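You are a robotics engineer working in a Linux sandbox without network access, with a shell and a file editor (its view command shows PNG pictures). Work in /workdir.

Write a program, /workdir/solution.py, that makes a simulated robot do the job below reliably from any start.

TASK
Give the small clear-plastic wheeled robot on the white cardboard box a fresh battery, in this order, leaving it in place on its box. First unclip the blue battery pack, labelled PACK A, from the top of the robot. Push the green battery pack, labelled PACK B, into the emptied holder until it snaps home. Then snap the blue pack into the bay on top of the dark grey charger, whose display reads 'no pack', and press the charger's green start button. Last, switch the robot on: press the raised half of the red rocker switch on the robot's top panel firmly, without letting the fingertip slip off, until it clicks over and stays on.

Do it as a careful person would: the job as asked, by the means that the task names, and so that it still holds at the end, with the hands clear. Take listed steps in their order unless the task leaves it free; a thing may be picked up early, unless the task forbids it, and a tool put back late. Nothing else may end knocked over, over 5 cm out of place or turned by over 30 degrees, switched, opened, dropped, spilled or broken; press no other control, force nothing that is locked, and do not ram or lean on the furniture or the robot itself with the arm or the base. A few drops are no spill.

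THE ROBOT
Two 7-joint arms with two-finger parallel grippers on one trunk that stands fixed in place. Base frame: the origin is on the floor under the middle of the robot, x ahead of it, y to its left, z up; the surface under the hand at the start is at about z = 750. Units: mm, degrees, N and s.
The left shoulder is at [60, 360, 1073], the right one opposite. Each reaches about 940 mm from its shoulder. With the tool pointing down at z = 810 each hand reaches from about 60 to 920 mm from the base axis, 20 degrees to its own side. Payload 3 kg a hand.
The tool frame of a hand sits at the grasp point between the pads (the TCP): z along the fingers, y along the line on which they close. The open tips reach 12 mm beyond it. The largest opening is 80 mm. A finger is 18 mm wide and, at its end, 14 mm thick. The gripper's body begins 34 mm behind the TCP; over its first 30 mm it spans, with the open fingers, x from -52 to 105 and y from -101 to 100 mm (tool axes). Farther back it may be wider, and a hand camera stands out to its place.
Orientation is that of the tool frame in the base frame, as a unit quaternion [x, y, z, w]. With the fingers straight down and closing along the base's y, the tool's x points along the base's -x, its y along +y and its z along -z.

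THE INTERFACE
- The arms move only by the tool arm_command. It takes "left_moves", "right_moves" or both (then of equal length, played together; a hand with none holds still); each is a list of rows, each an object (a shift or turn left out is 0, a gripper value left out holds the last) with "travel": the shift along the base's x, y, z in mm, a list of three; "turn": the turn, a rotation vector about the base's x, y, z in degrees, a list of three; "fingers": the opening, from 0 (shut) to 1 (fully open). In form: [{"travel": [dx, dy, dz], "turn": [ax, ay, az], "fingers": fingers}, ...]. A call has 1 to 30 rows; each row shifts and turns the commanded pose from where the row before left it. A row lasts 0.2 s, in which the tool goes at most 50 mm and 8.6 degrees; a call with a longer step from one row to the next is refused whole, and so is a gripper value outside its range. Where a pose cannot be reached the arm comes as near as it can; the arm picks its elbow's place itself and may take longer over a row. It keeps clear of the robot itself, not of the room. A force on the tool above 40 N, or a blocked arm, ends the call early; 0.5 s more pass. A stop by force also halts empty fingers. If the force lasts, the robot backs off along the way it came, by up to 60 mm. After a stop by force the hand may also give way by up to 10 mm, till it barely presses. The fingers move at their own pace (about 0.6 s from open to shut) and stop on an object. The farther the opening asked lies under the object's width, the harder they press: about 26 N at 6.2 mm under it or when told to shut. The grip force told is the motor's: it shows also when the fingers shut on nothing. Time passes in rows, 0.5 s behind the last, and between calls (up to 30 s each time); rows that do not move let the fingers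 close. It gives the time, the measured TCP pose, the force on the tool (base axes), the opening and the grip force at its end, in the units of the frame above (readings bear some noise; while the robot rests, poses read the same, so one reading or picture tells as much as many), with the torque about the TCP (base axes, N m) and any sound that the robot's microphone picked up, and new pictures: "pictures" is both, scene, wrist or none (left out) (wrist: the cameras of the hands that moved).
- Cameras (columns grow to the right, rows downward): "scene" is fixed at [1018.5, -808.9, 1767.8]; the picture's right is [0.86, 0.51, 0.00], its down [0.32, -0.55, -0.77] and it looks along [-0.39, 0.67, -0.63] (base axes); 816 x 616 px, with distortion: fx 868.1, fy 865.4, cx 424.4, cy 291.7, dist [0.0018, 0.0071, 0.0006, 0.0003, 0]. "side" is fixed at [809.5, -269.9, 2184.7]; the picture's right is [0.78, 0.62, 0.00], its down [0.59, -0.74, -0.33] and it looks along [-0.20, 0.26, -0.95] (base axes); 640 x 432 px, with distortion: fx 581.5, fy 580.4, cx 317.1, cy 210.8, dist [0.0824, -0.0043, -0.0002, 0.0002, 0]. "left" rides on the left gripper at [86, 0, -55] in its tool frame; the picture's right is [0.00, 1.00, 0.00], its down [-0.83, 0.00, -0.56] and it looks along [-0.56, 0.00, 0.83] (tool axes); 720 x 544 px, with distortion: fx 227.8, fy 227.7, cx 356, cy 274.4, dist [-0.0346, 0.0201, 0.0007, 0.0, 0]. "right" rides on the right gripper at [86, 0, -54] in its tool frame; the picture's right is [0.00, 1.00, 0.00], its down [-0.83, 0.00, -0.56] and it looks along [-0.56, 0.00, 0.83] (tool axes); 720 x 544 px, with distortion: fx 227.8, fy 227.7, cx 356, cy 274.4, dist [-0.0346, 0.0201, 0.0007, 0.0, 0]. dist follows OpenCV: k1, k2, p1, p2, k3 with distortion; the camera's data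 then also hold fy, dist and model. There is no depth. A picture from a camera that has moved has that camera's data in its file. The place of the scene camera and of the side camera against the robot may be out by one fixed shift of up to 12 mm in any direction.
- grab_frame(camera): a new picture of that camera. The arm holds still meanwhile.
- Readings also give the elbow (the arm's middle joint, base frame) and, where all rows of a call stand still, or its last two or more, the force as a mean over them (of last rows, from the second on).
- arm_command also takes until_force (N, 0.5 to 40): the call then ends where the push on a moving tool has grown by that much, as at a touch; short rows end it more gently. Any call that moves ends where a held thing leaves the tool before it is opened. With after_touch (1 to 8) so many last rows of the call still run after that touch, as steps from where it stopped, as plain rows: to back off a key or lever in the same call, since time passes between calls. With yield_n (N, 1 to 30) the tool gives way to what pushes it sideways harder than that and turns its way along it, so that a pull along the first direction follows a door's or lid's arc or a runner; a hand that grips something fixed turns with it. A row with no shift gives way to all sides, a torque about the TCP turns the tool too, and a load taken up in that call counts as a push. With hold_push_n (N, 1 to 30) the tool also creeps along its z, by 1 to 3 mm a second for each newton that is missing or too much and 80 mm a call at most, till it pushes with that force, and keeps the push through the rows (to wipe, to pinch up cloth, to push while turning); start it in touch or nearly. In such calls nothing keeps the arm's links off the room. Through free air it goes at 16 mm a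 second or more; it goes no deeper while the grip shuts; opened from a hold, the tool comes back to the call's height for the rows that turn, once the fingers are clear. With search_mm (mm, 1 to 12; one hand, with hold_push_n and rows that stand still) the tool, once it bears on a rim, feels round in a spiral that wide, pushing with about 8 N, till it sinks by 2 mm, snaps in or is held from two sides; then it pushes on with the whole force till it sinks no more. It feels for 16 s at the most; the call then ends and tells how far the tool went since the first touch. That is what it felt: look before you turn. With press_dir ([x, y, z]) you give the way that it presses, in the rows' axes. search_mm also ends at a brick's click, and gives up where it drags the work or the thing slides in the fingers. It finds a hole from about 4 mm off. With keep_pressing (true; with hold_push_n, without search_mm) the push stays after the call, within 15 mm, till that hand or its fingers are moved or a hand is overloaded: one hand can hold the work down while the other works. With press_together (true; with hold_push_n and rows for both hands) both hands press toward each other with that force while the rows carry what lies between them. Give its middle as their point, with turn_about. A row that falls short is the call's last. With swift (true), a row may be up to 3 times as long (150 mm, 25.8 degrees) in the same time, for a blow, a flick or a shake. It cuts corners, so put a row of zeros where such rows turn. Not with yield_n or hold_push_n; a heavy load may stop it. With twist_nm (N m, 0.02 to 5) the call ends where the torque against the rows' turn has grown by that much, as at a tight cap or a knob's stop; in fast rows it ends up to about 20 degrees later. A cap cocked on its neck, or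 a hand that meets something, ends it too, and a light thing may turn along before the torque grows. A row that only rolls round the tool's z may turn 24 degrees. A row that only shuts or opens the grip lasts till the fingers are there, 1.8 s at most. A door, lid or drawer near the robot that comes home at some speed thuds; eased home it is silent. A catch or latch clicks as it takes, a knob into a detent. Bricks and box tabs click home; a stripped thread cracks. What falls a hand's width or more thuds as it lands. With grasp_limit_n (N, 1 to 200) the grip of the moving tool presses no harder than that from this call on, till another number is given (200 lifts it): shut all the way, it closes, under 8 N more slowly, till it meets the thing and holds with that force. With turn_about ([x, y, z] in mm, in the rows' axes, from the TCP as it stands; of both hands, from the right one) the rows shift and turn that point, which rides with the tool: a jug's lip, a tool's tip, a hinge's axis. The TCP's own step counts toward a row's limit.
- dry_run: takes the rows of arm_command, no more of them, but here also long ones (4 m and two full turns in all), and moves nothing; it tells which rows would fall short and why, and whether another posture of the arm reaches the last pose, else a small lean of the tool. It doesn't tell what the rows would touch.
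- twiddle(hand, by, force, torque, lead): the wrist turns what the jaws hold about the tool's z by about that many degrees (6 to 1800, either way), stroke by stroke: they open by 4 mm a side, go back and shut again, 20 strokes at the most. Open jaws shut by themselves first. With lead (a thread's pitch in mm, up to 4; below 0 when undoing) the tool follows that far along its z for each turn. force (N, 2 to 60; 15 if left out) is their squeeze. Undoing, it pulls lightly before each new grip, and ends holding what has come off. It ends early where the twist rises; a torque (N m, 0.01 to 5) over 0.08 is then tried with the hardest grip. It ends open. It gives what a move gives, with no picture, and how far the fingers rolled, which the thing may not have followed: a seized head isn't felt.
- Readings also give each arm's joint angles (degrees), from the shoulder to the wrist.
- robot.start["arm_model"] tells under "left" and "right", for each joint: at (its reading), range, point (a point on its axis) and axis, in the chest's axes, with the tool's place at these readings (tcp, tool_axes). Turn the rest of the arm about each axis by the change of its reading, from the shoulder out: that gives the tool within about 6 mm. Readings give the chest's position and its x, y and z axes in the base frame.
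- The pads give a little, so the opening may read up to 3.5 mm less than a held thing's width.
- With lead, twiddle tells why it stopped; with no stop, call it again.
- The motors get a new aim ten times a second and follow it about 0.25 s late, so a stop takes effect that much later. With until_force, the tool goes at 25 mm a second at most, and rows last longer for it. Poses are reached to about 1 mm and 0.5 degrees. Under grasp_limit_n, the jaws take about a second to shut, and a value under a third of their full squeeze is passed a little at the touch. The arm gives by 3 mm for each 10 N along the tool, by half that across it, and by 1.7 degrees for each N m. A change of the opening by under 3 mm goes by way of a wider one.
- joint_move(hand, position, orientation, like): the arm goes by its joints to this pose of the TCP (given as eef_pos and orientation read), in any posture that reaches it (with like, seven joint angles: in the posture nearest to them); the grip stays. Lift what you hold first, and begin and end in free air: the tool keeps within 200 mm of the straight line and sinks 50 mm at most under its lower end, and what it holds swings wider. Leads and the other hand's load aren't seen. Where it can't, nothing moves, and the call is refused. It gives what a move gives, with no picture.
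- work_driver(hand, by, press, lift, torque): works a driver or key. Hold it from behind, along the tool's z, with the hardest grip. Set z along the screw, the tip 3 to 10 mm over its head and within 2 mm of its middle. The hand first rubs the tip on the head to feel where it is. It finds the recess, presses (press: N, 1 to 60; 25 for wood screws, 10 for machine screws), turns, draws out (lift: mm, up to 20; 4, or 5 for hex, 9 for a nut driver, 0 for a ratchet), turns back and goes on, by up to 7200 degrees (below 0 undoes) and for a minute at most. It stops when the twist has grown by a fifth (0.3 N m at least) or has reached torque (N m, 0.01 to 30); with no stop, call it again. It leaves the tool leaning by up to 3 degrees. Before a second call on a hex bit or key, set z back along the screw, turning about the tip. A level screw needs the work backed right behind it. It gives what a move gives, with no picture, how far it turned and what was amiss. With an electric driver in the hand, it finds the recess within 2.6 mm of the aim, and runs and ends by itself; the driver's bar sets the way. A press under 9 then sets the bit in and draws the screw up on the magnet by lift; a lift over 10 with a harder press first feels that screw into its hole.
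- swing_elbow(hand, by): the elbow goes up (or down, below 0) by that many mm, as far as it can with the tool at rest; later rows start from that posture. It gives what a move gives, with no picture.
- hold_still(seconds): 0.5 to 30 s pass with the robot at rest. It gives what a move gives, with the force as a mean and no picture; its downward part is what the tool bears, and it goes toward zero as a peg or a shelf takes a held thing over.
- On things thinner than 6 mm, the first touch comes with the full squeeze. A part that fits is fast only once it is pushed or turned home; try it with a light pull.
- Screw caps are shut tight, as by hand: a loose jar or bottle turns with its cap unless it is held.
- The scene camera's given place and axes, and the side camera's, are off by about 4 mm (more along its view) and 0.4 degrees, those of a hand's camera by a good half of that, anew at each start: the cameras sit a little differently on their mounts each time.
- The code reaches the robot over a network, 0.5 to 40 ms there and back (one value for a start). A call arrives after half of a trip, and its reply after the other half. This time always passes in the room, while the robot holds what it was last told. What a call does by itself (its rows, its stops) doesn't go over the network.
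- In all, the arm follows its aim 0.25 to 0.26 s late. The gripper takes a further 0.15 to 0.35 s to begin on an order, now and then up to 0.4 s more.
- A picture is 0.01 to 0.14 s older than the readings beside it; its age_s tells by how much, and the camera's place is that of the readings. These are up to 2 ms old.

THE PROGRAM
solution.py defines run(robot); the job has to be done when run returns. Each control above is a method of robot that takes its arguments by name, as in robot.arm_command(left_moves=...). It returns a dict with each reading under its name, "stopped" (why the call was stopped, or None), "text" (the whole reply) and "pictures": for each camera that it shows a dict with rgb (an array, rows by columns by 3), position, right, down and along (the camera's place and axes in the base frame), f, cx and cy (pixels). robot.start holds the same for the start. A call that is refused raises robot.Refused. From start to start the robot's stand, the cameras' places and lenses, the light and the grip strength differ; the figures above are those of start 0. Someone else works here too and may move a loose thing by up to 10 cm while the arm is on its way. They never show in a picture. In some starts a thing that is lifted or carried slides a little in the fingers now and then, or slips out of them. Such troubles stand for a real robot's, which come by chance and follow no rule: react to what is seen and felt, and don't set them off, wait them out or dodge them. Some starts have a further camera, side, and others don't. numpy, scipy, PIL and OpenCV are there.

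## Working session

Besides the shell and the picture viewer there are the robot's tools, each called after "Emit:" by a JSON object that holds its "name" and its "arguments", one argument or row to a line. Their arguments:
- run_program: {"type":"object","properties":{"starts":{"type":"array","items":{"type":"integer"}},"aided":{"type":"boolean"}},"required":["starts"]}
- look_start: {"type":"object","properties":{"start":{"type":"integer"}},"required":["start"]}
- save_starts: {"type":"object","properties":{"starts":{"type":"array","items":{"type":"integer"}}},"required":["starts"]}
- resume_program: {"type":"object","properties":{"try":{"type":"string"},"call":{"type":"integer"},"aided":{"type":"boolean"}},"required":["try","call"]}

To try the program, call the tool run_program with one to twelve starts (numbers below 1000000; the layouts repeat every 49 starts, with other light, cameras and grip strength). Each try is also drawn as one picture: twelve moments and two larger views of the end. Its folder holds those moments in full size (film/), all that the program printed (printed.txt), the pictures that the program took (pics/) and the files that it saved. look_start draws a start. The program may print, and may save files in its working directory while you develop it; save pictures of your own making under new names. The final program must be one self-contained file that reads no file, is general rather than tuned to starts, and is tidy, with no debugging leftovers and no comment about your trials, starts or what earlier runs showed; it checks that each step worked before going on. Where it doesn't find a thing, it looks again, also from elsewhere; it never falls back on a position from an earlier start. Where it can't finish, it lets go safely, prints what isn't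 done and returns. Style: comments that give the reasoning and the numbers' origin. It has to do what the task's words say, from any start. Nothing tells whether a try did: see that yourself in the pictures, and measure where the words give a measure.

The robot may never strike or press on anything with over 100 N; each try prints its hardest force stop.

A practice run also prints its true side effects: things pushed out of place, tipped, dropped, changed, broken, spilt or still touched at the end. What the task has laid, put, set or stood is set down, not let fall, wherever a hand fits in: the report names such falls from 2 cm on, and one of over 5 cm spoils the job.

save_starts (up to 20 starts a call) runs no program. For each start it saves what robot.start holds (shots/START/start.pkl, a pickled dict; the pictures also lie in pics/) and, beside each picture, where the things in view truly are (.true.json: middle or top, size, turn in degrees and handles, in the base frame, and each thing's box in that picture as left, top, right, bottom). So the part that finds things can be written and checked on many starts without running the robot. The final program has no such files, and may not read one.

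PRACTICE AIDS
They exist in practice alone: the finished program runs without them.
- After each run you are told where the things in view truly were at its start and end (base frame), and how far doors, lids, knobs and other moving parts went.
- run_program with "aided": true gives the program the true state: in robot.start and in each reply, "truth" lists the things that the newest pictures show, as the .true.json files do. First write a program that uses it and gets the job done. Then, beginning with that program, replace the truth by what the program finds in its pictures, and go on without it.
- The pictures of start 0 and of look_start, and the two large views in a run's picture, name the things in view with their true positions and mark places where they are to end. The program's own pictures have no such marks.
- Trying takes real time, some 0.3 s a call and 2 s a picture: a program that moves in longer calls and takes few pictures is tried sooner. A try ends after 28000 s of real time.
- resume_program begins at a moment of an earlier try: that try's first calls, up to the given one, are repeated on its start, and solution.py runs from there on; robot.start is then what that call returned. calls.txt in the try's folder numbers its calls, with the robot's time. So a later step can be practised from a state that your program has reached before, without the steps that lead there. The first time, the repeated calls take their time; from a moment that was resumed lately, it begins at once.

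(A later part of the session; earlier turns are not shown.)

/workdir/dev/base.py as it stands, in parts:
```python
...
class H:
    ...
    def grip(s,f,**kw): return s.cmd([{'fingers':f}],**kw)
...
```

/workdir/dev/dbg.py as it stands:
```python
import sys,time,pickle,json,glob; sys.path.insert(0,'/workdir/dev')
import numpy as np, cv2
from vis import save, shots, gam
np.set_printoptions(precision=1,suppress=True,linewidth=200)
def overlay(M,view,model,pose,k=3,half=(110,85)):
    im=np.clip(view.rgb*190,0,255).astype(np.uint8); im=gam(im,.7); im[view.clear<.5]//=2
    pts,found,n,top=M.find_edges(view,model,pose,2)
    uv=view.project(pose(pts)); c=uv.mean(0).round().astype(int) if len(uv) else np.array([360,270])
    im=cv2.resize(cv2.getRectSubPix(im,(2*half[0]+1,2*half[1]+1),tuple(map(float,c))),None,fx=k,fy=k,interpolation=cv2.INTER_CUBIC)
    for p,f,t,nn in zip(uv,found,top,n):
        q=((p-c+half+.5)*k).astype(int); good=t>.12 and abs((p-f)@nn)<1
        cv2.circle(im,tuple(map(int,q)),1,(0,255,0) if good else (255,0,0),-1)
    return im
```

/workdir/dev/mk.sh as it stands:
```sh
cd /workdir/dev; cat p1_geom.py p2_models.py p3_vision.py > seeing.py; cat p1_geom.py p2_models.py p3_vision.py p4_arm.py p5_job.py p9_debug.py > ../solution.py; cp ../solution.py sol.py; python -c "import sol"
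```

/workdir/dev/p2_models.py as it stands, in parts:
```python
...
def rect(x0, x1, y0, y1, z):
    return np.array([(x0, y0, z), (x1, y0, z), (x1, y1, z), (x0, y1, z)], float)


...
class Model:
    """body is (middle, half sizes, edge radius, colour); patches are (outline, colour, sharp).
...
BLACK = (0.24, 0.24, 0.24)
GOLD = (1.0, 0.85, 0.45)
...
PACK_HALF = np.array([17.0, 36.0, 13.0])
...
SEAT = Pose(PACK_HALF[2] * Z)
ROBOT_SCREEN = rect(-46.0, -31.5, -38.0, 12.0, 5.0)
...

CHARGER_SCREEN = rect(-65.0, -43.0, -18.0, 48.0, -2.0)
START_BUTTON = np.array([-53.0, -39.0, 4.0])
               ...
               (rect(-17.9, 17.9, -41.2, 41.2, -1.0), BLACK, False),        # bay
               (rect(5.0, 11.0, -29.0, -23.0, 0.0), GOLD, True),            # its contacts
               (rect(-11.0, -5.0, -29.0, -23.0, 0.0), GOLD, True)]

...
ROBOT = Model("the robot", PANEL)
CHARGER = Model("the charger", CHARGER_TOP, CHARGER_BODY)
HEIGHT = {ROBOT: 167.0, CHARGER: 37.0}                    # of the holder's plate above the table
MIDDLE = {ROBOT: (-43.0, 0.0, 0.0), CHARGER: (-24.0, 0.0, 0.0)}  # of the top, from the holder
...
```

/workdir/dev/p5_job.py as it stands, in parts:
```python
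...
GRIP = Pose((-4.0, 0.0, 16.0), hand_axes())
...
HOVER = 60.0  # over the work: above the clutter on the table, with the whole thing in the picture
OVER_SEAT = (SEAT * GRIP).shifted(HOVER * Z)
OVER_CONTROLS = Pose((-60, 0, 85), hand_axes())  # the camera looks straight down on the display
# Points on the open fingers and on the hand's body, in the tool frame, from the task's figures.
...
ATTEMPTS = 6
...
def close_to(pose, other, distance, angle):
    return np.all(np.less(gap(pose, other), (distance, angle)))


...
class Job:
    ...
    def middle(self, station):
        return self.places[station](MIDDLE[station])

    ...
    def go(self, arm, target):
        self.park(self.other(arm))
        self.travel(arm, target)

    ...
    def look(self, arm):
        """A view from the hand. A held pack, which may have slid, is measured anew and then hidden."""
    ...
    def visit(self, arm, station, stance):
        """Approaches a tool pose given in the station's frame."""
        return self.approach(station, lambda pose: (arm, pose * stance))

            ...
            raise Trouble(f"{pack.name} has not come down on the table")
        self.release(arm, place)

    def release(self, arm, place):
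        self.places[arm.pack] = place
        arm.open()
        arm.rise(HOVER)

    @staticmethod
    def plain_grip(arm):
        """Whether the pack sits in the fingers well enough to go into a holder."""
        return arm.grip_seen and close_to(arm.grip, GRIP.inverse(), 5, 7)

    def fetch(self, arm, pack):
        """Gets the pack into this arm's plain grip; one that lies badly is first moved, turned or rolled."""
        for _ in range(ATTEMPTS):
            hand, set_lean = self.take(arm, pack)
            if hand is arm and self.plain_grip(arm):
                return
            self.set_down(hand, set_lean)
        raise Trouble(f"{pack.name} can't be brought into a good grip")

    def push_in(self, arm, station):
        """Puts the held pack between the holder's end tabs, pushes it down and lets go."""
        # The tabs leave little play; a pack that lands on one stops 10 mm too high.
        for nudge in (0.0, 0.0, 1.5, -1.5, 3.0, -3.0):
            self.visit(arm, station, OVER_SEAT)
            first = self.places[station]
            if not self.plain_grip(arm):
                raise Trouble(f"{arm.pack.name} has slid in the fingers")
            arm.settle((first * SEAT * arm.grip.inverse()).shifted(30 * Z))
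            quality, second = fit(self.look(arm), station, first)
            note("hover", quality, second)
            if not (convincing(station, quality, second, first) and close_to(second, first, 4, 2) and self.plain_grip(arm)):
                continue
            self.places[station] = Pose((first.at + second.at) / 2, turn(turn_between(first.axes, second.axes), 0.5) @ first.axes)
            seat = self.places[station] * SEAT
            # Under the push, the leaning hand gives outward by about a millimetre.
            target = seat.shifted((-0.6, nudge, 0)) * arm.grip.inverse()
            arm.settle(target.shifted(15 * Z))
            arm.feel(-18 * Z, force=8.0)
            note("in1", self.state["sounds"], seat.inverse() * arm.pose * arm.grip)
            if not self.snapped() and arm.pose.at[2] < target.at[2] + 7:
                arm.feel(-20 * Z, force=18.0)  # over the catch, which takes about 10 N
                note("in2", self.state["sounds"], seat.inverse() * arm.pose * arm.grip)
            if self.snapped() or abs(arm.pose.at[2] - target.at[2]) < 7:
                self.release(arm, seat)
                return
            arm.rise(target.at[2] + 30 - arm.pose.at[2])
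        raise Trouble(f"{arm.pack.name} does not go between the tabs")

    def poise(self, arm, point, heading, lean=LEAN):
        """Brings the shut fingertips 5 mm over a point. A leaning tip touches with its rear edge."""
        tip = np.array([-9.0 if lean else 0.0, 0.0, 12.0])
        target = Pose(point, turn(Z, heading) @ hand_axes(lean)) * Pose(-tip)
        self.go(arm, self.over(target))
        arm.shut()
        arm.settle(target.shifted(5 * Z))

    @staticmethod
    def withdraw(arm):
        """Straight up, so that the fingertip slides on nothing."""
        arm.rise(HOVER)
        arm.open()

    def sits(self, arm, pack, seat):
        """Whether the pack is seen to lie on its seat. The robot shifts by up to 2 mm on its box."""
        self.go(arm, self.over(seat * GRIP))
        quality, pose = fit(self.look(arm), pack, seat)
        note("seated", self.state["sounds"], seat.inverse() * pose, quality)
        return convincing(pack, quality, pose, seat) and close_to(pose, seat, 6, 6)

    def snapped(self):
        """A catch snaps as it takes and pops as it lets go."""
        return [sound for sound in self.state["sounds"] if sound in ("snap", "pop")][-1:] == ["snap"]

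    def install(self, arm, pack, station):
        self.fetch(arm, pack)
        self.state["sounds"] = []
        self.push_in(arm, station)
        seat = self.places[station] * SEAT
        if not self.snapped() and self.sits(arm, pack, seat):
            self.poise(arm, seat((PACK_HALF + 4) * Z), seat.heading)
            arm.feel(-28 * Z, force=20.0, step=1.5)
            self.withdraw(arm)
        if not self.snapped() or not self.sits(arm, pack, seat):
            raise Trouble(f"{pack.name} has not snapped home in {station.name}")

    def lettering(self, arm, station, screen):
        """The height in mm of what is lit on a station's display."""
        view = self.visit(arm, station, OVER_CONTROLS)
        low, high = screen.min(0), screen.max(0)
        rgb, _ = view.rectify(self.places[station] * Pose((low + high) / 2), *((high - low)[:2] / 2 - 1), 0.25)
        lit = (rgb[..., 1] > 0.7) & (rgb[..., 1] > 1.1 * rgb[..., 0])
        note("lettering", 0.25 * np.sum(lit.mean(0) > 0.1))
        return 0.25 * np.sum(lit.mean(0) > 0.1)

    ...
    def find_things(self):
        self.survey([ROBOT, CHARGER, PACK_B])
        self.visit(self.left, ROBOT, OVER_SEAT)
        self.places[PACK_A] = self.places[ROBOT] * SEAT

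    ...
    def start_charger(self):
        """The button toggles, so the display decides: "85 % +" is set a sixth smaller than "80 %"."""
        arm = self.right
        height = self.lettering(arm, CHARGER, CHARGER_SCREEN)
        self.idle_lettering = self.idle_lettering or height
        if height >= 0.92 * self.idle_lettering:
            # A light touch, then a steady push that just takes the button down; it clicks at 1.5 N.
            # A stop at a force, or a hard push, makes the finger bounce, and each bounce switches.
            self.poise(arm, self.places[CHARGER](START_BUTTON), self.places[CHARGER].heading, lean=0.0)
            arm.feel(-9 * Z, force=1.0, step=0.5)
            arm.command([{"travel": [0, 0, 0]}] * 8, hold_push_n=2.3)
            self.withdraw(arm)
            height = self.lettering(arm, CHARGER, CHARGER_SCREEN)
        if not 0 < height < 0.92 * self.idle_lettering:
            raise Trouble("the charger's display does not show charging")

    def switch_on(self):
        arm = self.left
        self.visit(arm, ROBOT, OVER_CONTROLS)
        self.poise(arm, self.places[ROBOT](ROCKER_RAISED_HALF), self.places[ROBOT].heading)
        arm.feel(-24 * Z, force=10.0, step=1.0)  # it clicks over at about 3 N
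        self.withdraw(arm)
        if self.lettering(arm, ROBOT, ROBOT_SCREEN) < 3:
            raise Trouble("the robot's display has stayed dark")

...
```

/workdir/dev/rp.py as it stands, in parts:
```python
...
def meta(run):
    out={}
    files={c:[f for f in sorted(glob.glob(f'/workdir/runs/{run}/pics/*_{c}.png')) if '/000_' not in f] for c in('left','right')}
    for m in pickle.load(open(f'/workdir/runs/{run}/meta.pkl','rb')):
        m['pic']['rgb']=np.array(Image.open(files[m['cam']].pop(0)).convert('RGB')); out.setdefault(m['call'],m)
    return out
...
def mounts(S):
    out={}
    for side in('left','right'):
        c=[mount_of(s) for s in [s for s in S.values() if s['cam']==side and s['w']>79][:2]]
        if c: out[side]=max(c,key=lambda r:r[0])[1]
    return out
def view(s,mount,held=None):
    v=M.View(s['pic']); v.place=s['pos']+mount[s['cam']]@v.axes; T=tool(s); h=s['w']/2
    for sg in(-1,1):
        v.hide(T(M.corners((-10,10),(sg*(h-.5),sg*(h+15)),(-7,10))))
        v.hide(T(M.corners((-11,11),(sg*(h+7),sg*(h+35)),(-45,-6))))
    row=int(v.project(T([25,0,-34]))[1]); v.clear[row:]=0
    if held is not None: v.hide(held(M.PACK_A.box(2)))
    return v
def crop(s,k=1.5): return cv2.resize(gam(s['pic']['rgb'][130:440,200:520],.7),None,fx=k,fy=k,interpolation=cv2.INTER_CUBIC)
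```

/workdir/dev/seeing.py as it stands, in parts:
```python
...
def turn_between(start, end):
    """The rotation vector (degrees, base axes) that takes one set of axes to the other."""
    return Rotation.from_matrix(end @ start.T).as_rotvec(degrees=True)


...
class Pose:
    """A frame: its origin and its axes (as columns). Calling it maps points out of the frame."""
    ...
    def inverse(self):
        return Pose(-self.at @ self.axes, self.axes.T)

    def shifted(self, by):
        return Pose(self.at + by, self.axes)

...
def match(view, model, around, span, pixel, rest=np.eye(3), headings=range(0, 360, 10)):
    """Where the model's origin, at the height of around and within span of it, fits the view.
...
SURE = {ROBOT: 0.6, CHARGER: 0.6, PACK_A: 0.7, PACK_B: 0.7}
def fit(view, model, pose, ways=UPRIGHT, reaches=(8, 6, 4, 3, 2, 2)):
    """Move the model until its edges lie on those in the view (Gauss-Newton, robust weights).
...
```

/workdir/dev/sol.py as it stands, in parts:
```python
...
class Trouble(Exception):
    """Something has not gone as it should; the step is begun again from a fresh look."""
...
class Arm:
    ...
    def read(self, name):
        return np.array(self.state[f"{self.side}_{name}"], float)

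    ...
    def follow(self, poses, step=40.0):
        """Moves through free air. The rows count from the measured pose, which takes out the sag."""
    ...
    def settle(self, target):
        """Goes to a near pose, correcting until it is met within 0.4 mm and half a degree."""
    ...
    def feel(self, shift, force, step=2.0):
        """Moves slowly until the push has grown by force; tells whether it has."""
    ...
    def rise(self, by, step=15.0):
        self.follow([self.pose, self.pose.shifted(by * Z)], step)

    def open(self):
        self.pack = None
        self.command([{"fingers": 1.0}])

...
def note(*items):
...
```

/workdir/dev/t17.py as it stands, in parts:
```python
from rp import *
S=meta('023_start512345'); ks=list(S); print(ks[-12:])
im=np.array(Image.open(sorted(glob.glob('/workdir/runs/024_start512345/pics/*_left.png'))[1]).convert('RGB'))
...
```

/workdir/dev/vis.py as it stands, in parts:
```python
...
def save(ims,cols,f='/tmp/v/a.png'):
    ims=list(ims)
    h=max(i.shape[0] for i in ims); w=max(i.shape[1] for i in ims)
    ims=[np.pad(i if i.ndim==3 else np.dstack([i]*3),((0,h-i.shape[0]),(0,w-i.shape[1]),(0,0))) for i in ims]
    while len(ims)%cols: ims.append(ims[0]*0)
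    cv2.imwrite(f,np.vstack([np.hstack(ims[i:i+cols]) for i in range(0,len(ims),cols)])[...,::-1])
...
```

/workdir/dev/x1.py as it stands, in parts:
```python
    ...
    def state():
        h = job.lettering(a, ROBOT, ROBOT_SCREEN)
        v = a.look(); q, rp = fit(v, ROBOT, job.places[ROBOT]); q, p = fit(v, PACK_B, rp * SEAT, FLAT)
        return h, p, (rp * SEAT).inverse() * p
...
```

```bash
cd /workdir/dev; cat > t18.py <<'E'
from rp import *
LAY=[(0,0),(100,-50),(100,0),(50,50),(50,0)]
for run in ['023_start512345','023_start65432','023_start1003']+[r.split('/')[-1] for r in sorted(glob.glob('/workdir/runs/019_*'))]:
    st=int(run.split('start')[1]); off=LAY[st%49%5]; T=M.Pose((824+off[0],282+off[1],917))
    S=meta(run); mt=mounts(S)
    ks=[k for k,s in S.items() if s['cam']=='left' and s['w']>79 and np.linalg.norm(np.subtract(s['pos'],T.at+(-60,0,85)))<10][:2]
    o=[]
    for k in ks:
        v=view(S[k],mt); q,r=M.fit(v,M.ROBOT,T); q2,p=M.fit(v,M.PACK_B,r*M.SEAT,M.FLAT); q3,p3=M.fit(v,M.PACK_B,r*M.SEAT,M.ANY_WAY)
        rel=(r*M.SEAT).inverse()*p; rel3=(r*M.SEAT).inverse()*p3
        o.append('%.2f %5.1f %5.1f %5.1f (%.2f z%4.1f %s)'%(q2,*rel.at[:2],rel.heading,q3,rel3.at[2],np.round(M.turn_between(np.eye(3),rel3.axes)[:2],0)))
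    print(run[-7:],' | '.join(o))
E
python t18.py
```

```text
t512345 0.94  -0.3   0.1   0.9 (0.97 z 1.4 [0. 2.]) | 0.95  -0.4   0.2   0.8 (0.74 z 1.6 [0. 4.])
rt65432 0.95  -1.2   0.2   0.6 (0.71 z 0.7 [0. 4.]) | 0.97  -1.1   0.3   0.6 (0.74 z 1.4 [1. 5.])
art1003 0.97  -1.1   0.1   0.1 (0.97 z-0.3 [1. 1.]) | 0.97  -1.1   0.2  -0.0 (0.97 z-0.3 [1. 2.])
tart113 0.96   0.3   0.2   0.3 (0.73 z 0.2 [1. 3.]) | 0.96   0.5   0.1   0.2 (0.73 z 0.0 [1. 4.])
tart114 0.97   0.6  -0.0   0.2 (0.72 z 0.5 [1. 4.]) | 0.97   0.6   0.0   0.2 (0.73 z 0.4 [2. 3.])
tart115 0.95  -0.0  -0.0  -0.1 (0.72 z-0.2 [1. 2.]) | 0.95   0.0   0.1   0.1 (0.72 z-0.3 [1. 2.])
tart116 0.78   1.4   0.1   0.2 (0.67 z 0.5 [1. 4.]) | 0.78   1.3  -0.0   0.3 (0.72 z 0.4 [2. 3.])
tart117 0.97  -0.1   0.2  -0.2 (0.96 z-0.6 [0. 1.]) | 0.97  -0.3   0.1  -0.0 (0.74 z-0.2 [1. 2.])
tart118 0.94   0.4   0.1   0.3 (0.72 z 0.8 [1. 4.]) | 0.97   0.5   0.1   0.4 (0.73 z 0.6 [1. 4.])
tart119 0.96   0.1  -0.1   0.2 (0.73 z 0.0 [1. 4.]) | 0.95   0.2   0.0   0.1 (0.72 z-0.2 [1. 3.])
tart120 0.97   0.6   0.1   0.1 (0.73 z 0.5 [1. 3.]) | 0.97   0.7   0.2   0.1 (0.73 z 0.5 [1. 4.])
tart121 0.96   0.5   0.0   0.4 (0.96 z 0.2 [1. 2.]) | 0.97   0.4   0.1   0.4 (0.97 z-0.1 [0. 2.])
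tart122 0.97  -0.5   0.0   0.0 (0.97 z-0.0 [0. 2.]) | 0.97  -0.5   0.1  -0.0 (0.97 z-0.0 [1. 2.])
tart123 0.85   0.8  -0.1   0.5 (0.67 z 1.6 [1. 4.]) | 0.97   0.8   0.1   0.1 (0.73 z 1.3 [0. 4.])
tart124 0.96   0.6   0.0   0.1 (0.72 z 0.5 [1. 4.]) | 0.96   0.7   0.1   0.1 (0.72 z 0.5 [0. 4.])
```

```bash
cd /workdir/dev; python - <<'E'
import re
p=open('p2_models.py').read()
p=p.replace('''CHARGER_SCREEN = rect(''','''CONTACTS = [(rect(5.0, 11.0, -29.0, -23.0, 0.0), GOLD, True), (rect(-11.0, -5.0, -29.0, -23.0, 0.0), GOLD, True)]
TAB_HEIGHT = 11.0
HOLDER_PLATE = [(rect(-17.9, 17.9, -39.9, 39.9, 0.0), BLACK, True), *CONTACTS,
                (rect(-11.0, 11.0, 37.5, 40.0, TAB_HEIGHT), BLACK, False),  # the end tabs
                (rect(-11.0, 11.0, -40.0, -37.5, TAB_HEIGHT), BLACK, False)]

CHARGER_SCREEN = rect(''',1)
p=p.replace('''               (rect(5.0, 11.0, -29.0, -23.0, 0.0), GOLD, True),            # its contacts
               (rect(-11.0, -5.0, -29.0, -23.0, 0.0), GOLD, True)]''','''               *CONTACTS]''')
p=p.replace('''HEIGHT = {ROBOT''','''CLOSE_UP = {ROBOT: Model("the empty holder", HOLDER_PLATE), CHARGER: CHARGER}
HEIGHT = {ROBOT''')
open('p2_models.py','w').write(p)

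p=open('p5_job.py').read()
a=p.index('    def push_in('); b=p.index('    def poise(')
p=p[:a]+'''    @staticmethod
    def centre(arm, target):
        """Lowers the held pack between the tabs to 3 mm over its seat, until it is within 1 mm of the middle.

        A catch takes only within about 2 mm, and every move of the hand strays by about 0.7 mm.
        """
        height = TAB_HEIGHT + 4
        for _ in range(2 * ATTEMPTS):
            arm.settle(target.shifted(height * Z))
            arm.feel((3 - height) * Z, force=5.0)
            miss = arm.pose.at - target.at
            note("centre", np.round(miss, 1))
            if miss[2] < TAB_HEIGHT - 3 and np.hypot(*miss[:2]) < 1:
                return True
            height = max(miss[2], 4) + 4
        return False

    def push_in(self, arm, station):
        """Pushes the held pack into the station's holder, up to three times if it does not snap, and lets go."""
        pushes = 0
        for _ in range(ATTEMPTS):
            self.visit(arm, station, BEFORE_SEAT)
            guess = self.places[station]
            # Holder and pack are measured in one close picture, so that the camera's errors cancel.
            arm.follow([arm.pose, guess * NEAR_SEAT])
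            quality, pose = fit(self.look(arm), CLOSE_UP[station], guess)
            note("close", quality, pose, guess.inverse() * pose)
            if not self.plain_grip(arm):
                raise Trouble(f"{arm.pack.name} has slid in the fingers")
            if quality < SURE[station] or not close_to(pose, guess, 5, 3):
                continue
            self.places[station] = pose
            target = pose * SEAT * arm.grip.inverse()
            arm.follow([arm.pose, target.shifted(20 * Z)])
            if self.centre(arm, target):
                arm.feel(-22 * Z, force=18.0)  # over the catch, which takes about 10 N, and firmly home
                note("in2", self.state["sounds"], (pose * SEAT).inverse() * arm.pose * arm.grip)
                pushes += 1
                if self.snapped() or pushes == 3:
                    self.release(arm, pose * SEAT)
                    return
            arm.rise(20)
        raise Trouble(f"{arm.pack.name} does not go into {station.name}")

'''+p[b:]
p=p.replace('''OVER_SEAT = (SEAT * GRIP).shifted(HOVER * Z)
''','''# Tool poses in a station's frame. A held pack hides what lies under it and behind it.
BEFORE_SEAT = (SEAT * GRIP).shifted((-90, 0, 70))  # the whole top shows beyond the pack
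NEAR_SEAT = (SEAT * GRIP).shifted((-32, 0, 25))    # the camera is straight over the holder
''')
p=p.replace('self.visit(self.left, ROBOT, OVER_SEAT)','self.visit(self.left, ROBOT, OVER_CONTROLS)')
a=p.index('    def install('); b=p.index('    def lettering(')
p=p[:a]+'''    def press_home(self, arm, seat):
        """A push with the fingertips, for a pack that lies in its holder but not all the way down."""
        self.poise(arm, seat((PACK_HALF + 4) * Z), seat.heading)
        arm.feel(-28 * Z, force=20.0, step=1.5)
        self.withdraw(arm)

    def install(self, arm, pack, station):
        self.fetch(arm, pack)
        self.state["sounds"] = []
        self.push_in(arm, station)
        seat = self.places[station] * SEAT
        if not self.snapped() and self.sits(arm, pack, seat):
            self.press_home(arm, seat)  # with the pack deep in the fingers, they land on the tabs first
        if not self.snapped() or not self.sits(arm, pack, seat):
            raise Trouble(f"{pack.name} has not snapped home in {station.name}")

'''+p[b:]
p=p.replace('hold_push_n=2.3','hold_push_n=3.3')
p=p.replace('''        if self.lettering(arm, ROBOT, ROBOT_SCREEN) < 3:
            raise''','''        if self.lettering(arm, ROBOT, ROBOT_SCREEN) < 3:
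            raise''')
open('p5_job.py','w').write(p)
E
grep -n "OVER_SEAT" p5_job.py; sh mk.sh
```

```text
(no output)
```

```bash
cd /workdir/dev; python - <<'E'
p=open('p5_job.py').read()
p=p.replace('''        if self.lettering(arm, ROBOT, ROBOT_SCREEN) < 3:
            raise''','''        if self.lettering(arm, ROBOT, ROBOT_SCREEN) < 3:
            self.press_home(arm, self.places[ROBOT] * SEAT)  # the pack may be just off its contacts
            raise''')
open('p5_job.py','w').write(p)
import glob,re,numpy as np,collections
LAY=[(0,0),(100,-50),(100,0),(50,50),(50,0)]
D=collections.defaultdict(list)
for f in glob.glob('../runs/0[12][0-9]_*/log.txt'):
    if int(f.split('/')[2][:3])<14: continue
    st=int(f.split('start')[1].split('/')[0]); off=np.array(LAY[st%49%5])
    for l in open(f):
        m=re.match(r'(survey|approach) the (robot|charger) ([\d.]+) \[([-\d.]+), ([-\d.]+)',l)
        if m:
            T=np.array((824,282) if m[2]=='robot' else (586,-200))+off
            D[m[1],m[2],np.hypot(float(m[4])-T[0],float(m[5])-T[1])<15].append(float(m[3]))
for k in sorted(D): print(k,len(D[k]),np.percentile(D[k],[0,5,25,50,75,95,100]).round(2))
E
sh mk.sh
```

```text
('approach', 'charger', np.True_) 125 [0.85 0.87 0.89 0.9  0.92 0.96 0.97]
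('approach', 'robot', np.False_) 90 [0.21 0.21 0.22 0.22 0.22 0.23 0.81]
('approach', 'robot', np.True_) 148 [0.72 0.74 0.81 0.96 0.97 0.99 1.  ]
('survey', 'charger', np.False_) 1 [0.98 0.98 0.98 0.98 0.98 0.98 0.98]
('survey', 'charger', np.True_) 39 [0.89 0.93 0.97 0.98 0.98 0.99 0.99]
('survey', 'robot', np.False_) 182 [0.15 0.19 0.29 0.41 0.58 0.99 0.99]
('survey', 'robot', np.True_) 65 [0.95 0.96 0.98 0.99 0.99 1.   1.  ]
```

Emit:
{"name": "run_program", "arguments": {
  "starts": [20457,31338,47001,512345,777777,900013]
}}

```text
start 20457: the program ran to its end; ended at 242 s after 150 calls; force stops 0; side effects: none; picture: runs/029_start20457/film.png
truly, at the start (base frame, mm): wheeled chassis middle [831.0, 288.0, 857.0], turned -90.0 degrees; pack charger middle [612.0, -200.0, 774.0], turned -90.0 degrees; charger start button middle [583.0, -239.0, 785.0], slid to -0.0 (shut 0.0, open 2.0); chassis power switch middle [808.0, 316.0, 924.0], turned to -12.0 degrees (shut -12.0, open 12.0); roller button middle [804.0, 296.0, 922.0], slid to -0.0 (shut 0.0, open 2.0); kick button middle [804.0, 276.0, 922.0], slid to -0.0 (shut 0.0, open 2.0); speed dial middle [807.0, 250.0, 928.0], turned to 0.0 degrees (shut 0.0, open 270.0); zero button middle [836.0, 312.0, 922.0], slid to -0.0 (shut 0.0, open 2.0); wooden gear middle [758.0, 331.0, 837.0], turned to 0.0 degrees (shut 0.0, open 360.0); battery pack middle [874.0, 282.0, 930.0], turned -90.0 degrees; orange ball middle [575.0, 280.0, 785.0], turned -90.0 degrees; dribbler roller middle [760.0, 279.0, 828.0], turned to -0.0 degrees (shut 0.0, open 360.0)
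truly, at the end (base frame, mm): wheeled chassis middle [832.0, 288.0, 857.0], turned -90.0 degrees; pack charger middle [612.0, -200.0, 774.0], turned -90.0 degrees; charger start button middle [583.0, -239.0, 785.0], slid to -0.0 (shut 0.0, open 2.0); chassis power switch middle [809.0, 316.0, 924.0], turned to 12.0 degrees (shut -12.0, open 12.0); blue spare wheel middle [560.0, 415.0, 758.0], turned -90.0 degrees; board on its block middle [560.0, -390.0, 757.0], turned -90.0 degrees; orange ball middle [575.0, 280.0, 785.0], turned -90.0 degrees; soldering iron middle [651.0, -530.0, 791.0], turned 0.0 degrees; white spare wheel middle [585.0, 490.0, 758.0], turned -90.0 degrees; motor lead middle [541.0, -293.0, 751.0], turned -65.0 degrees; parts dish middle [575.0, 280.0, 767.0], turned -90.0 degrees; pack charger plug middle [740.0, -360.0, 835.0], turned -90.0 degrees; roller button middle [805.0, 296.0, 922.0], slid to -0.0 (shut 0.0, open 2.0); battery pack middle [637.0, -200.0, 800.0], turned -90.0 degrees; soldering switch middle [580.0, -698.0, 829.0], turned to -12.0 degrees (shut -12.0, open 12.0); wooden gear middle [759.0, 331.0, 837.0], turned to 0.0 degrees (shut 0.0, open 360.0)
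truly, parts that move: charger start button slides from 0 (shut) to 2 (open) mm: -0 at the start, -0 to 2 on the way, -0 at the end; chassis power switch turns from -12 (shut) to 12 (open) degrees: -12 at the start, -12 to 12 on the way, 12 at the end; roller button slides from 0 (shut) to 2 (open) mm: -0 at the start, -0 to -0 on the way, -0 at the end; kick button slides from 0 (shut) to 2 (open) mm: -0 at the start, -0 to -0 on the way, -0 at the end; speed dial turns from 0 (shut) to 270 (open) degrees: 0 at the start, 0 to 0 on the way, 0 at the end; zero button slides from 0 (shut) to 2 (open) mm: -0 at the start, -0 to -0 on the way, -0 at the end; wooden gear turns from 0 (shut) to 360 (open) degrees: 0 at the start, 0 to 0 on the way, 0 at the end; dribbler roller turns from 0 (shut) to 360 (open) degrees: -0 at the start, -0 to -0 on the way, -0 at the end
Done: pack B is in the robot, pack A is charging and the robot is on.

start 31338: the program ran to its end; ended at 195 s after 123 calls; force stops 0; side effects: none; picture: runs/029_start31338/film.png
truly, at the start (base frame, mm): wheeled chassis middle [881.0, 288.0, 857.0], turned -90.0 degrees; pack charger middle [662.0, -200.0, 774.0], turned -90.0 degrees; charger start button middle [633.0, -239.0, 785.0], slid to -0.0 (shut 0.0, open 2.0); chassis power switch middle [858.0, 316.0, 924.0], turned to -12.0 degrees (shut -12.0, open 12.0)
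truly, at the end (base frame, mm): wheeled chassis middle [882.0, 288.0, 857.0], turned -90.0 degrees; pack charger middle [662.0, -200.0, 774.0], turned -90.0 degrees; charger start button middle [632.0, -239.0, 785.0], slid to -0.0 (shut 0.0, open 2.0); chassis power switch middle [859.0, 316.0, 924.0], turned to 12.0 degrees (shut -12.0, open 12.0); blue spare wheel middle [610.0, 415.0, 758.0], turned -90.0 degrees; orange ball middle [625.0, 280.0, 785.0], turned -90.0 degrees; board on its block middle [610.0, -390.0, 757.0], turned -90.0 degrees; white spare wheel middle [635.0, 490.0, 758.0], turned -90.0 degrees; motor lead middle [591.0, -293.0, 751.0], turned -65.0 degrees; parts dish middle [625.0, 280.0, 767.0], turned -90.0 degrees; soldering iron middle [701.0, -530.0, 791.0], turned 0.0 degrees; pack charger plug middle [790.0, -360.0, 835.0], turned -90.0 degrees; soldering switch middle [630.0, -698.0, 829.0], turned to -12.0 degrees (shut -12.0, open 12.0)
truly, parts that move: charger start button slides from 0 (shut) to 2 (open) mm: -0 at the start, -0 to 2 on the way, -0 at the end; chassis power switch turns from -12 (shut) to 12 (open) degrees: -12 at the start, -12 to 12 on the way, 12 at the end; soldering switch turns from -12 (shut) to 12 (open) degrees: -12 at the start, -12 to -12 on the way, -12 at the end; speed dial turns from 0 (shut) to 270 (open) degrees: 0 at the start, 0 to 0 on the way, 0 at the end; kick button slides from 0 (shut) to 2 (open) mm: -0 at the start, -0 to -0 on the way, -0 at the end; roller button slides from 0 (shut) to 2 (open) mm: -0 at the start, -0 to -0 on the way, -0 at the end; zero button slides from 0 (shut) to 2 (open) mm: -0 at the start, -0 to -0 on the way, -0 at the end; dribbler roller turns from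 0 (shut) to 360 (open) degrees: -0 at the start, -0 to -0 on the way, -0 at the end
Done: pack B is in the robot, pack A is charging and the robot is on.

start 47001: the program ran to its end; ended at 218 s after 131 calls; force stops 0; side effects: none; picture: runs/029_start47001/film.png
truly, at the start (base frame, mm): wheeled chassis middle [781.0, 288.0, 857.0], turned -90.0 degrees; pack charger middle [562.0, -200.0, 774.0], turned -90.0 degrees; charger start button middle [533.0, -239.0, 785.0], slid to -0.0 (shut 0.0, open 2.0); chassis power switch middle [758.0, 316.0, 924.0], turned to -12.0 degrees (shut -12.0, open 12.0); speed dial middle [757.0, 250.0, 928.0], turned to 0.0 degrees (shut 0.0, open 270.0); kick button middle [754.0, 276.0, 922.0], slid to -0.0 (shut 0.0, open 2.0); roller button middle [754.0, 296.0, 922.0], slid to -0.0 (shut 0.0, open 2.0); zero button middle [786.0, 312.0, 922.0], slid to -0.0 (shut 0.0, open 2.0); pack charger plug middle [690.0, -360.0, 835.0], turned -90.0 degrees; orange ball middle [525.0, 280.0, 785.0], turned -90.0 degrees
truly, at the end (base frame, mm): wheeled chassis middle [782.0, 287.0, 857.0], turned -90.0 degrees; pack charger middle [562.0, -200.0, 774.0], turned -90.0 degrees; charger start button middle [533.0, -239.0, 785.0], slid to -0.0 (shut 0.0, open 2.0); chassis power switch middle [758.0, 316.0, 924.0], turned to 12.0 degrees (shut -12.0, open 12.0); blue spare wheel middle [510.0, 415.0, 758.0], turned -90.0 degrees; orange ball middle [525.0, 280.0, 785.0], turned -90.0 degrees; board on its block middle [510.0, -390.0, 757.0], turned -90.0 degrees; soldering iron middle [601.0, -530.0, 791.0], turned 0.0 degrees; pack charger plug middle [690.0, -360.0, 835.0], turned -90.0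 degrees; white spare wheel middle [535.0, 490.0, 758.0], turned -90.0 degrees; roller button middle [755.0, 296.0, 922.0], slid to -0.0 (shut 0.0, open 2.0); kick button middle [754.0, 276.0, 922.0], slid to -0.0 (shut 0.0, open 2.0); parts dish middle [525.0, 280.0, 767.0], turned -90.0 degrees; motor lead middle [491.0, -293.0, 751.0], turned -65.0 degrees; wooden gear middle [708.0, 331.0, 837.0], turned to 0.0 degrees (shut 0.0, open 360.0); speed dial middle [757.0, 250.0, 928.0], turned to 0.0 degrees (shut 0.0, open 270.0)
truly, parts that move: charger start button slides from 0 (shut) to 2 (open) mm: -0 at the start, -0 to 2 on the way, -0 at the end; chassis power switch turns from -12 (shut) to 12 (open) degrees: -12 at the start, -12 to 12 on the way, 12 at the end; speed dial turns from 0 (shut) to 270 (open) degrees: 0 at the start, 0 to 0 on the way, 0 at the end; kick button slides from 0 (shut) to 2 (open) mm: -0 at the start, -0 to -0 on the way, -0 at the end; roller button slides from 0 (shut) to 2 (open) mm: -0 at the start, -0 to -0 on the way, -0 at the end; zero button slides from 0 (shut) to 2 (open) mm: -0 at the start, -0 to -0 on the way, -0 at the end; soldering switch turns from -12 (shut) to 12 (open) degrees: -12 at the start, -12 to -12 on the way, -12 at the end; dribbler roller turns from 0 (shut) to 360 (open) degrees: -0 at the start, -0 to -0 on the way, -0 at the end
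Trouble: the charger's display does not show charging.
Done: pack B is in the robot, pack A is charging and the robot is on.

start 512345: the program ran to its end; ended at 191 s after 124 calls; force stops 0; side effects: none; picture: runs/029_start512345/film.png
truly, at the start (base frame, mm): wheeled chassis middle [881.0, 238.0, 857.0], turned -90.0 degrees; pack charger middle [663.0, -250.0, 774.0], turned -90.0 degrees; charger start button middle [633.0, -289.0, 785.0], slid to -0.0 (shut 0.0, open 2.0); chassis power switch middle [858.0, 266.0, 924.0], turned to -12.0 degrees (shut -12.0, open 12.0); orange ball middle [625.0, 230.0, 785.0], turned -90.0 degrees; roller button middle [854.0, 246.0, 922.0], slid to -0.0 (shut 0.0, open 2.0)
truly, at the end (base frame, mm): wheeled chassis middle [882.0, 237.0, 857.0], turned -90.0 degrees; pack charger middle [662.0, -248.0, 774.0], turned -90.0 degrees; charger start button middle [632.0, -287.0, 785.0], slid to -0.0 (shut 0.0, open 2.0); chassis power switch middle [859.0, 266.0, 924.0], turned to 12.0 degrees (shut -12.0, open 12.0); board on its block middle [610.0, -440.0, 757.0], turned -90.0 degrees; motor lead middle [591.0, -343.0, 751.0], turned -65.0 degrees; blue spare wheel middle [610.0, 365.0, 758.0], turned -90.0 degrees; white spare wheel middle [635.0, 440.0, 758.0], turned -90.0 degrees; orange ball middle [625.0, 230.0, 785.0], turned -90.0 degrees; battery pack middle [686.0, -248.0, 800.0], turned -90.0 degrees; soldering iron middle [702.0, -580.0, 791.0], turned 0.0 degrees; pack charger plug middle [790.0, -410.0, 835.0], turned -90.0 degrees; parts dish middle [625.0, 230.0, 767.0], turned -90.0 degrees
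truly, parts that move: charger start button slides from 0 (shut) to 2 (open) mm: -0 at the start, -0 to 2 on the way, -0 at the end; chassis power switch turns from -12 (shut) to 12 (open) degrees: -12 at the start, -12 to 12 on the way, 12 at the end; roller button slides from 0 (shut) to 2 (open) mm: -0 at the start, -0 to -0 on the way, -0 at the end; speed dial turns from 0 (shut) to 270 (open) degrees: 0 at the start, 0 to 0 on the way, 0 at the end; kick button slides from 0 (shut) to 2 (open) mm: -0 at the start, -0 to -0 on the way, -0 at the end; zero button slides from 0 (shut) to 2 (open) mm: -0 at the start, -0 to -0 on the way, -0 at the end; wooden gear turns from 0 (shut) to 360 (open) degrees: 0 at the start, 0 to 0 on the way, 0 at the end; dribbler roller turns from 0 (shut) to 360 (open) degrees: -0 at the start, -0 to -0 on the way, -0 at the end
Done: pack B is in the robot, pack A is charging and the robot is on.

start 777777: the program ran to its end; ended at 204 s after 120 calls; force stops 0; side effects: none; picture: runs/029_start777777/film.png
truly, at the start (base frame, mm): wheeled chassis middle [781.0, 288.0, 857.0], turned -90.0 degrees; pack charger middle [563.0, -200.0, 774.0], turned -90.0 degrees; charger start button middle [533.0, -239.0, 785.0], slid to -0.0 (shut 0.0, open 2.0); chassis power switch middle [758.0, 316.0, 924.0], turned to -12.0 degrees (shut -12.0, open 12.0); roller button middle [754.0, 296.0, 922.0], slid to -0.0 (shut 0.0, open 2.0); kick button middle [754.0, 276.0, 922.0], slid to -0.0 (shut 0.0, open 2.0); speed dial middle [757.0, 250.0, 928.0], turned to 0.0 degrees (shut 0.0, open 270.0)
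truly, at the end (base frame, mm): wheeled chassis middle [782.0, 288.0, 857.0], turned -90.0 degrees; pack charger middle [562.0, -200.0, 774.0], turned -90.0 degrees; charger start button middle [532.0, -239.0, 785.0], slid to -0.0 (shut 0.0, open 2.0); chassis power switch middle [758.0, 316.0, 924.0], turned to 12.0 degrees (shut -12.0, open 12.0); blue spare wheel middle [510.0, 415.0, 758.0], turned -90.0 degrees; orange ball middle [525.0, 280.0, 785.0], turned -90.0 degrees; board on its block middle [510.0, -390.0, 757.0], turned -90.0 degrees; soldering iron middle [602.0, -530.0, 791.0], turned 0.0 degrees; pack charger plug middle [690.0, -360.0, 835.0], turned -90.0 degrees; white spare wheel middle [535.0, 490.0, 758.0], turned -90.0 degrees; roller button middle [755.0, 296.0, 922.0], slid to -0.0 (shut 0.0, open 2.0); kick button middle [755.0, 276.0, 922.0], slid to -0.0 (shut 0.0, open 2.0); motor lead middle [491.0, -293.0, 751.0], turned -65.0 degrees; parts dish middle [525.0, 280.0, 767.0], turned -90.0 degrees; wooden gear middle [708.0, 331.0, 837.0], turned to 0.0 degrees (shut 0.0, open 360.0); speed dial middle [758.0, 250.0, 928.0], turned to 0.0 degrees (shut 0.0, open 270.0)
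truly, parts that move: charger start button slides from 0 (shut) to 2 (open) mm: -0 at the start, -0 to 2 on the way, -0 at the end; chassis power switch turns from -12 (shut) to 12 (open) degrees: -12 at the start, -12 to 12 on the way, 12 at the end; roller button slides from 0 (shut) to 2 (open) mm: -0 at the start, -0 to -0 on the way, -0 at the end; kick button slides from 0 (shut) to 2 (open) mm: -0 at the start, -0 to -0 on the way, -0 at the end; speed dial turns from 0 (shut) to 270 (open) degrees: 0 at the start, 0 to 0 on the way, 0 at the end; soldering switch turns from -12 (shut) to 12 (open) degrees: -12 at the start, -12 to -12 on the way, -12 at the end; heat dial turns from 0 (shut) to 270 (open) degrees: 135 at the start, 135 to 135 on the way, 135 at the end; zero button slides from 0 (shut) to 2 (open) mm: -0 at the start, -0 to -0 on the way, -0 at the end
Done: pack B is in the robot, pack A is charging and the robot is on.

start 900013: the program ran to its end; ended at 192 s after 123 calls; force stops 0; side effects: none; picture: runs/029_start900013/film.png
truly, at the start (base frame, mm): wheeled chassis middle [881.0, 238.0, 857.0], turned -90.0 degrees; pack charger middle [662.0, -250.0, 774.0], turned -90.0 degrees; charger start button middle [633.0, -289.0, 785.0], slid to -0.0 (shut 0.0, open 2.0); chassis power switch middle [858.0, 266.0, 924.0], turned to -12.0 degrees (shut -12.0, open 12.0); roller button middle [854.0, 246.0, 922.0], slid to -0.0 (shut 0.0, open 2.0); kick button middle [854.0, 226.0, 922.0], slid to -0.0 (shut 0.0, open 2.0); orange ball middle [625.0, 230.0, 785.0], turned -90.0 degrees; speed dial middle [857.0, 200.0, 928.0], turned to 0.0 degrees (shut 0.0, open 270.0); zero button middle [886.0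, 262.0, 922.0], slid to -0.0 (shut 0.0, open 2.0); parts dish middle [625.0, 230.0, 767.0], turned -90.0 degrees; wooden gear middle [808.0, 281.0, 837.0], turned to 0.0 degrees (shut 0.0, open 360.0); wheel brush middle [620.0, 125.0, 767.0], turned -10.0 degrees
truly, at the end (base frame, mm): wheeled chassis middle [881.0, 237.0, 857.0], turned -90.0 degrees; pack charger middle [662.0, -251.0, 774.0], turned -90.0 degrees; charger start button middle [632.0, -290.0, 785.0], slid to -0.0 (shut 0.0, open 2.0); chassis power switch middle [858.0, 266.0, 924.0], turned to 12.0 degrees (shut -12.0, open 12.0); board on its block middle [610.0, -440.0, 757.0], turned -90.0 degrees; blue spare wheel middle [610.0, 365.0, 758.0], turned -90.0 degrees; motor lead middle [591.0, -343.0, 751.0], turned -65.0 degrees; white spare wheel middle [635.0, 440.0, 758.0], turned -90.0 degrees; orange ball middle [625.0, 230.0, 785.0], turned -90.0 degrees; battery pack middle [686.0, -251.0, 800.0], turned -90.0 degrees; soldering iron middle [701.0, -580.0, 791.0], turned 0.0 degrees; pack charger plug middle [790.0, -410.0, 835.0], turned -90.0 degrees; parts dish middle [625.0, 230.0, 767.0], turned -90.0 degrees
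truly, parts that move: charger start button slides from 0 (shut) to 2 (open) mm: -0 at the start, -0 to 2 on the way, -0 at the end; chassis power switch turns from -12 (shut) to 12 (open) degrees: -12 at the start, -12 to 12 on the way, 12 at the end; roller button slides from 0 (shut) to 2 (open) mm: -0 at the start, -0 to -0 on the way, -0 at the end; kick button slides from 0 (shut) to 2 (open) mm: -0 at the start, -0 to -0 on the way, -0 at the end; speed dial turns from 0 (shut) to 270 (open) degrees: 0 at the start, 0 to 0 on the way, 0 at the end; zero button slides from 0 (shut) to 2 (open) mm: -0 at the start, -0 to -0 on the way, -0 at the end; wooden gear turns from 0 (shut) to 360 (open) degrees: 0 at the start, 0 to 0 on the way, 0 at the end; dribbler roller turns from 0 (shut) to 360 (open) degrees: -0 at the start, -0 to -0 on the way, -0 at the end
Done: pack B is in the robot, pack A is charging and the robot is on.
```

```bash
cd /workdir/runs; for r in 029_*; do echo "== $r"; grep -E "^(close|centre|in2|seated|lettering|Trouble)|click|pop" $r/log.txt | sed -E "s/ +#[0-9]+ t[0-9.]+ //" | tr -d "',"| awk '/^(lettering|centre|\[heard)/{printf "%s; ",$0; next}{print}' | cut -c1-220; echo; done
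```

```text
== 029_start20457
[heard: pop]; close 0.96 [873.9 282.1 917.9] r[0.0 0.0 0.2] [-0.2 0.4 1.2] r[0.0 0.0 0.2]
centre [1.5 0.1 4.1]; centre [-1.1  0.5  5.3]; centre [0.8 0.1 5.3]; in2 [snap] [1.5 -0.2 -1.9] r[-0.3 -0.3 -0.2]
seated [snap] [2.1 -0.2 -1.8] r[0.0 0.0 -0.5] 0.94
close 0.89 [636.1 -199.7 787.0] r[0.0 0.0 0.2] [-0.3 0.1 -0.1] r[0.0 0.0 0.0]
centre [-0.6 -1.   3.3]; centre [ 0.1 -1.6  2.8]; centre [0.7 0.6 3.3]; in2 [snap] [1.4 -0.4 0.9] r[-0.0 -0.6 0.1]
seated [snap] [1.3 -0.1 0.5] r[0.0 0.0 0.3] 0.88
lettering 16.00; [heard: click]; lettering 13.00; [heard: click]; lettering 7.25; 

== 029_start31338
[heard: pop]; close 0.92 [924.2 282.3 915.7] r[0.0 0.0 0.4] [0.0 -0.5 -1.1] r[0.0 0.0 0.1]
centre [-0.3  0.1  6.5]; in2 [snap] [0.2 -0.5 1.5] r[0.2 -0.3 0.1]
seated [snap] [0.9 -0.4 2.0] r[0.0 0.0 0.3] 0.83
close 0.89 [686.2 -200.0 787.0] r[0.0 0.0 -0.0] [0.1 0.2 -0.1] r[0.0 0.0 0.1]
centre [ 0.3 -0.1  3.2]; in2 [snap] [0.2 -0.2 0.4] r[0.0 0.1 0.1]
seated [snap] [-0.1 -0.2 -0.3] r[0.0 0.0 0.1] 0.84
lettering 15.75; [heard: click]; lettering 12.75; [heard: click]; lettering 7.50; 

== 029_start47001
[heard: pop]; close 0.90 [823.6 281.8 915.5] r[0.0 0.0 0.1] [-0.2 -0.1 -1.2] r[0.0 0.0 0.1]
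centre [ 0.9 -0.2  6.7]; in2 [snap] [1.1 -0.4 1.4] r[0.2 -0.2 -0.2]
seated [snap] [1.1 -0.1 2.7] r[0.0 0.0 -0.3] 0.83
close 0.89 [586.2 -200.2 787.0] r[0.0 0.0 -0.1] [-0.6 -0.0 -0.1] r[0.0 0.0 -0.0]
centre [0.  0.9 2.6]; in2 [snap] [0.7 0.5 0.7] r[-0.0 -0.4 -0.1]
seated [snap] [1.1 0.6 1.4] r[0.0 0.0 -0.1] 0.82
lettering 16.50; [heard: click]; lettering 16.50; Trouble: the chargers display does not show charging.
lettering 16.50; [heard: click]; lettering 13.50; [heard: click]; lettering 7.75; 

== 029_start512345
[heard: pop]; close 0.91 [924.2 232.1 915.5] r[0.0 0.0 0.1] [0.0 -0.3 -0.9] r[0.0 0.0 0.0]
centre [-0.1  0.   6.7]; in2 [snap] [0.8 -0.4 1.5] r[-0.2 -0.3 -0.1]
seated [snap] [0.9 -0.5 2.0] r[0.0 0.0 -0.0] 0.83
close 0.89 [686.2 -249.8 787.3] r[0.0 0.0 -0.1] [-0.3 0.4 0.2] r[0.0 0.0 0.0]
centre [0.1 0.8 0.5]; in2 [snap] [0.1 1.4 0.6] r[-0.1 -0.5 0.3]
seated [snap] [0.1 1.9 -0.4] r[0.0 0.0 0.3] 0.87
lettering 16.25; [heard: click]; lettering 13.25; [heard: click]; lettering 7.50; 

== 029_start777777
[heard: pop]; close 0.96 [823.8 282.0 917.6] r[0.0 0.0 0.1] [-0.5 0.7 0.4] r[0.0 0.0 0.3]
centre [0.1 0.4 4.8]; in2 [snap] [0.5 0.6 -0.8] r[-0.3 -0.2 -0.0]
seated [snap] [1.3 0.6 0.4] r[0.0 0.0 -0.1] 0.82
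close 0.89 [586.0 -199.6 787.0] r[0.0 0.0 0.1] [0.0 -0.0 -0.1] r[0.0 0.0 0.0]
centre [-0.3 -0.3  3.2]; in2 [snap] [0.5 -0.9 0.8] r[-0.1 -0.4 0.0]
seated [snap] [0.2 -0.4 0.6] r[0.0 0.0 -0.3] 0.85
lettering 16.00; [heard: click]; lettering 13.25; [heard: click]; lettering 7.75; 

== 029_start900013
[heard: pop]; close 0.96 [924.1 232.0 918.2] r[0.0 0.0 0.1] [-0.3 0.1 1.3] r[0.0 0.0 0.1]
centre [-0.1 -0.2  4.5]; in2 [snap] [0.7 -0.3 -1.4] r[0.2 -0.6 0.1]
seated [snap] [0.5 -0.2 -0.4] r[0.0 0.0 0.2] 0.82
close 0.89 [686.1 -250.1 786.9] r[0.0 0.0 -0.1] [-0.2 -0.2 -0.1] r[0.0 0.0 -0.1]
centre [-0.1 -0.1  2.7]; in2 [snap] [0.4 -0.6 1.0] r[0.0 -0.1 -0.0]
seated [snap] [0.2 -0.5 0.7] r[0.0 0.0 0.1] 0.90
lettering 16.00; [heard: click]; lettering 13.00; [heard: click]; lettering 7.25; 
```

```bash
cd /workdir/runs; grep -E "click" 029_start47001/log.txt; n=$(grep click 029_start47001/log.txt | head -1 | sed -E 's/ *#([0-9]+).*/\1/'); sed -n "$((n-5)),$((n+18))p" 029_start47001/calls.txt | cut -d' ' -f1,2 | tr '\n' ';'; echo; for r in 029_start20457 029_start31338 029_start512345; do n=$(grep click $r/log.txt | head -1 | sed -E 's/ *#([0-9]+).*/\1/'); echo $n $(sed -n "$((n-3)),$((n+3))p" $r/calls.txt | cut -d' ' -f1,2 | tr '\n' ';'); done; cd ../dev; cat > t18.py <<'E'
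from rp import *
ims=[]
for run in ['029_start47001','029_start512345']:
  S=meta(run)
  for k,s in [(k,s) for k,s in S.items() if s['cam']=='right'][-4:]:
        im=crop(s,1.2).copy(); cv2.putText(im,str(k),(5,20),0,.7,(255,0,0),2); ims.append(im)
save(ims,4)
E
python t18.py
```

```text
  #99 t161.8 ['heard: click']
  #112 t182.7 ['heard: click']
  #126 t208.4 ['heard: click']
94 154.9;95 155.7;96 156.4;97 157.1;98 159.7;99 161.8;100 163.4;101 164.7;102 166.5;103 167.2;104 169.5;105 172.5;106 174.2;107 175.5;108 176.2;109 177.0;110 177.7;111 180.6;112 182.7;113 184.3;114 186.0;115 187.8;116 188.5;117 192.9;
131 128 200.9;129 201.6;130 204.4;131 206.5;132 208.0;133 209.3;134 210.8;
104 101 151.6;102 152.3;103 155.5;104 157.7;105 159.2;106 160.5;107 162.1;
105 102 149.7;103 150.4;104 153.0;105 155.1;106 156.6;107 157.9;108 159.6;
```

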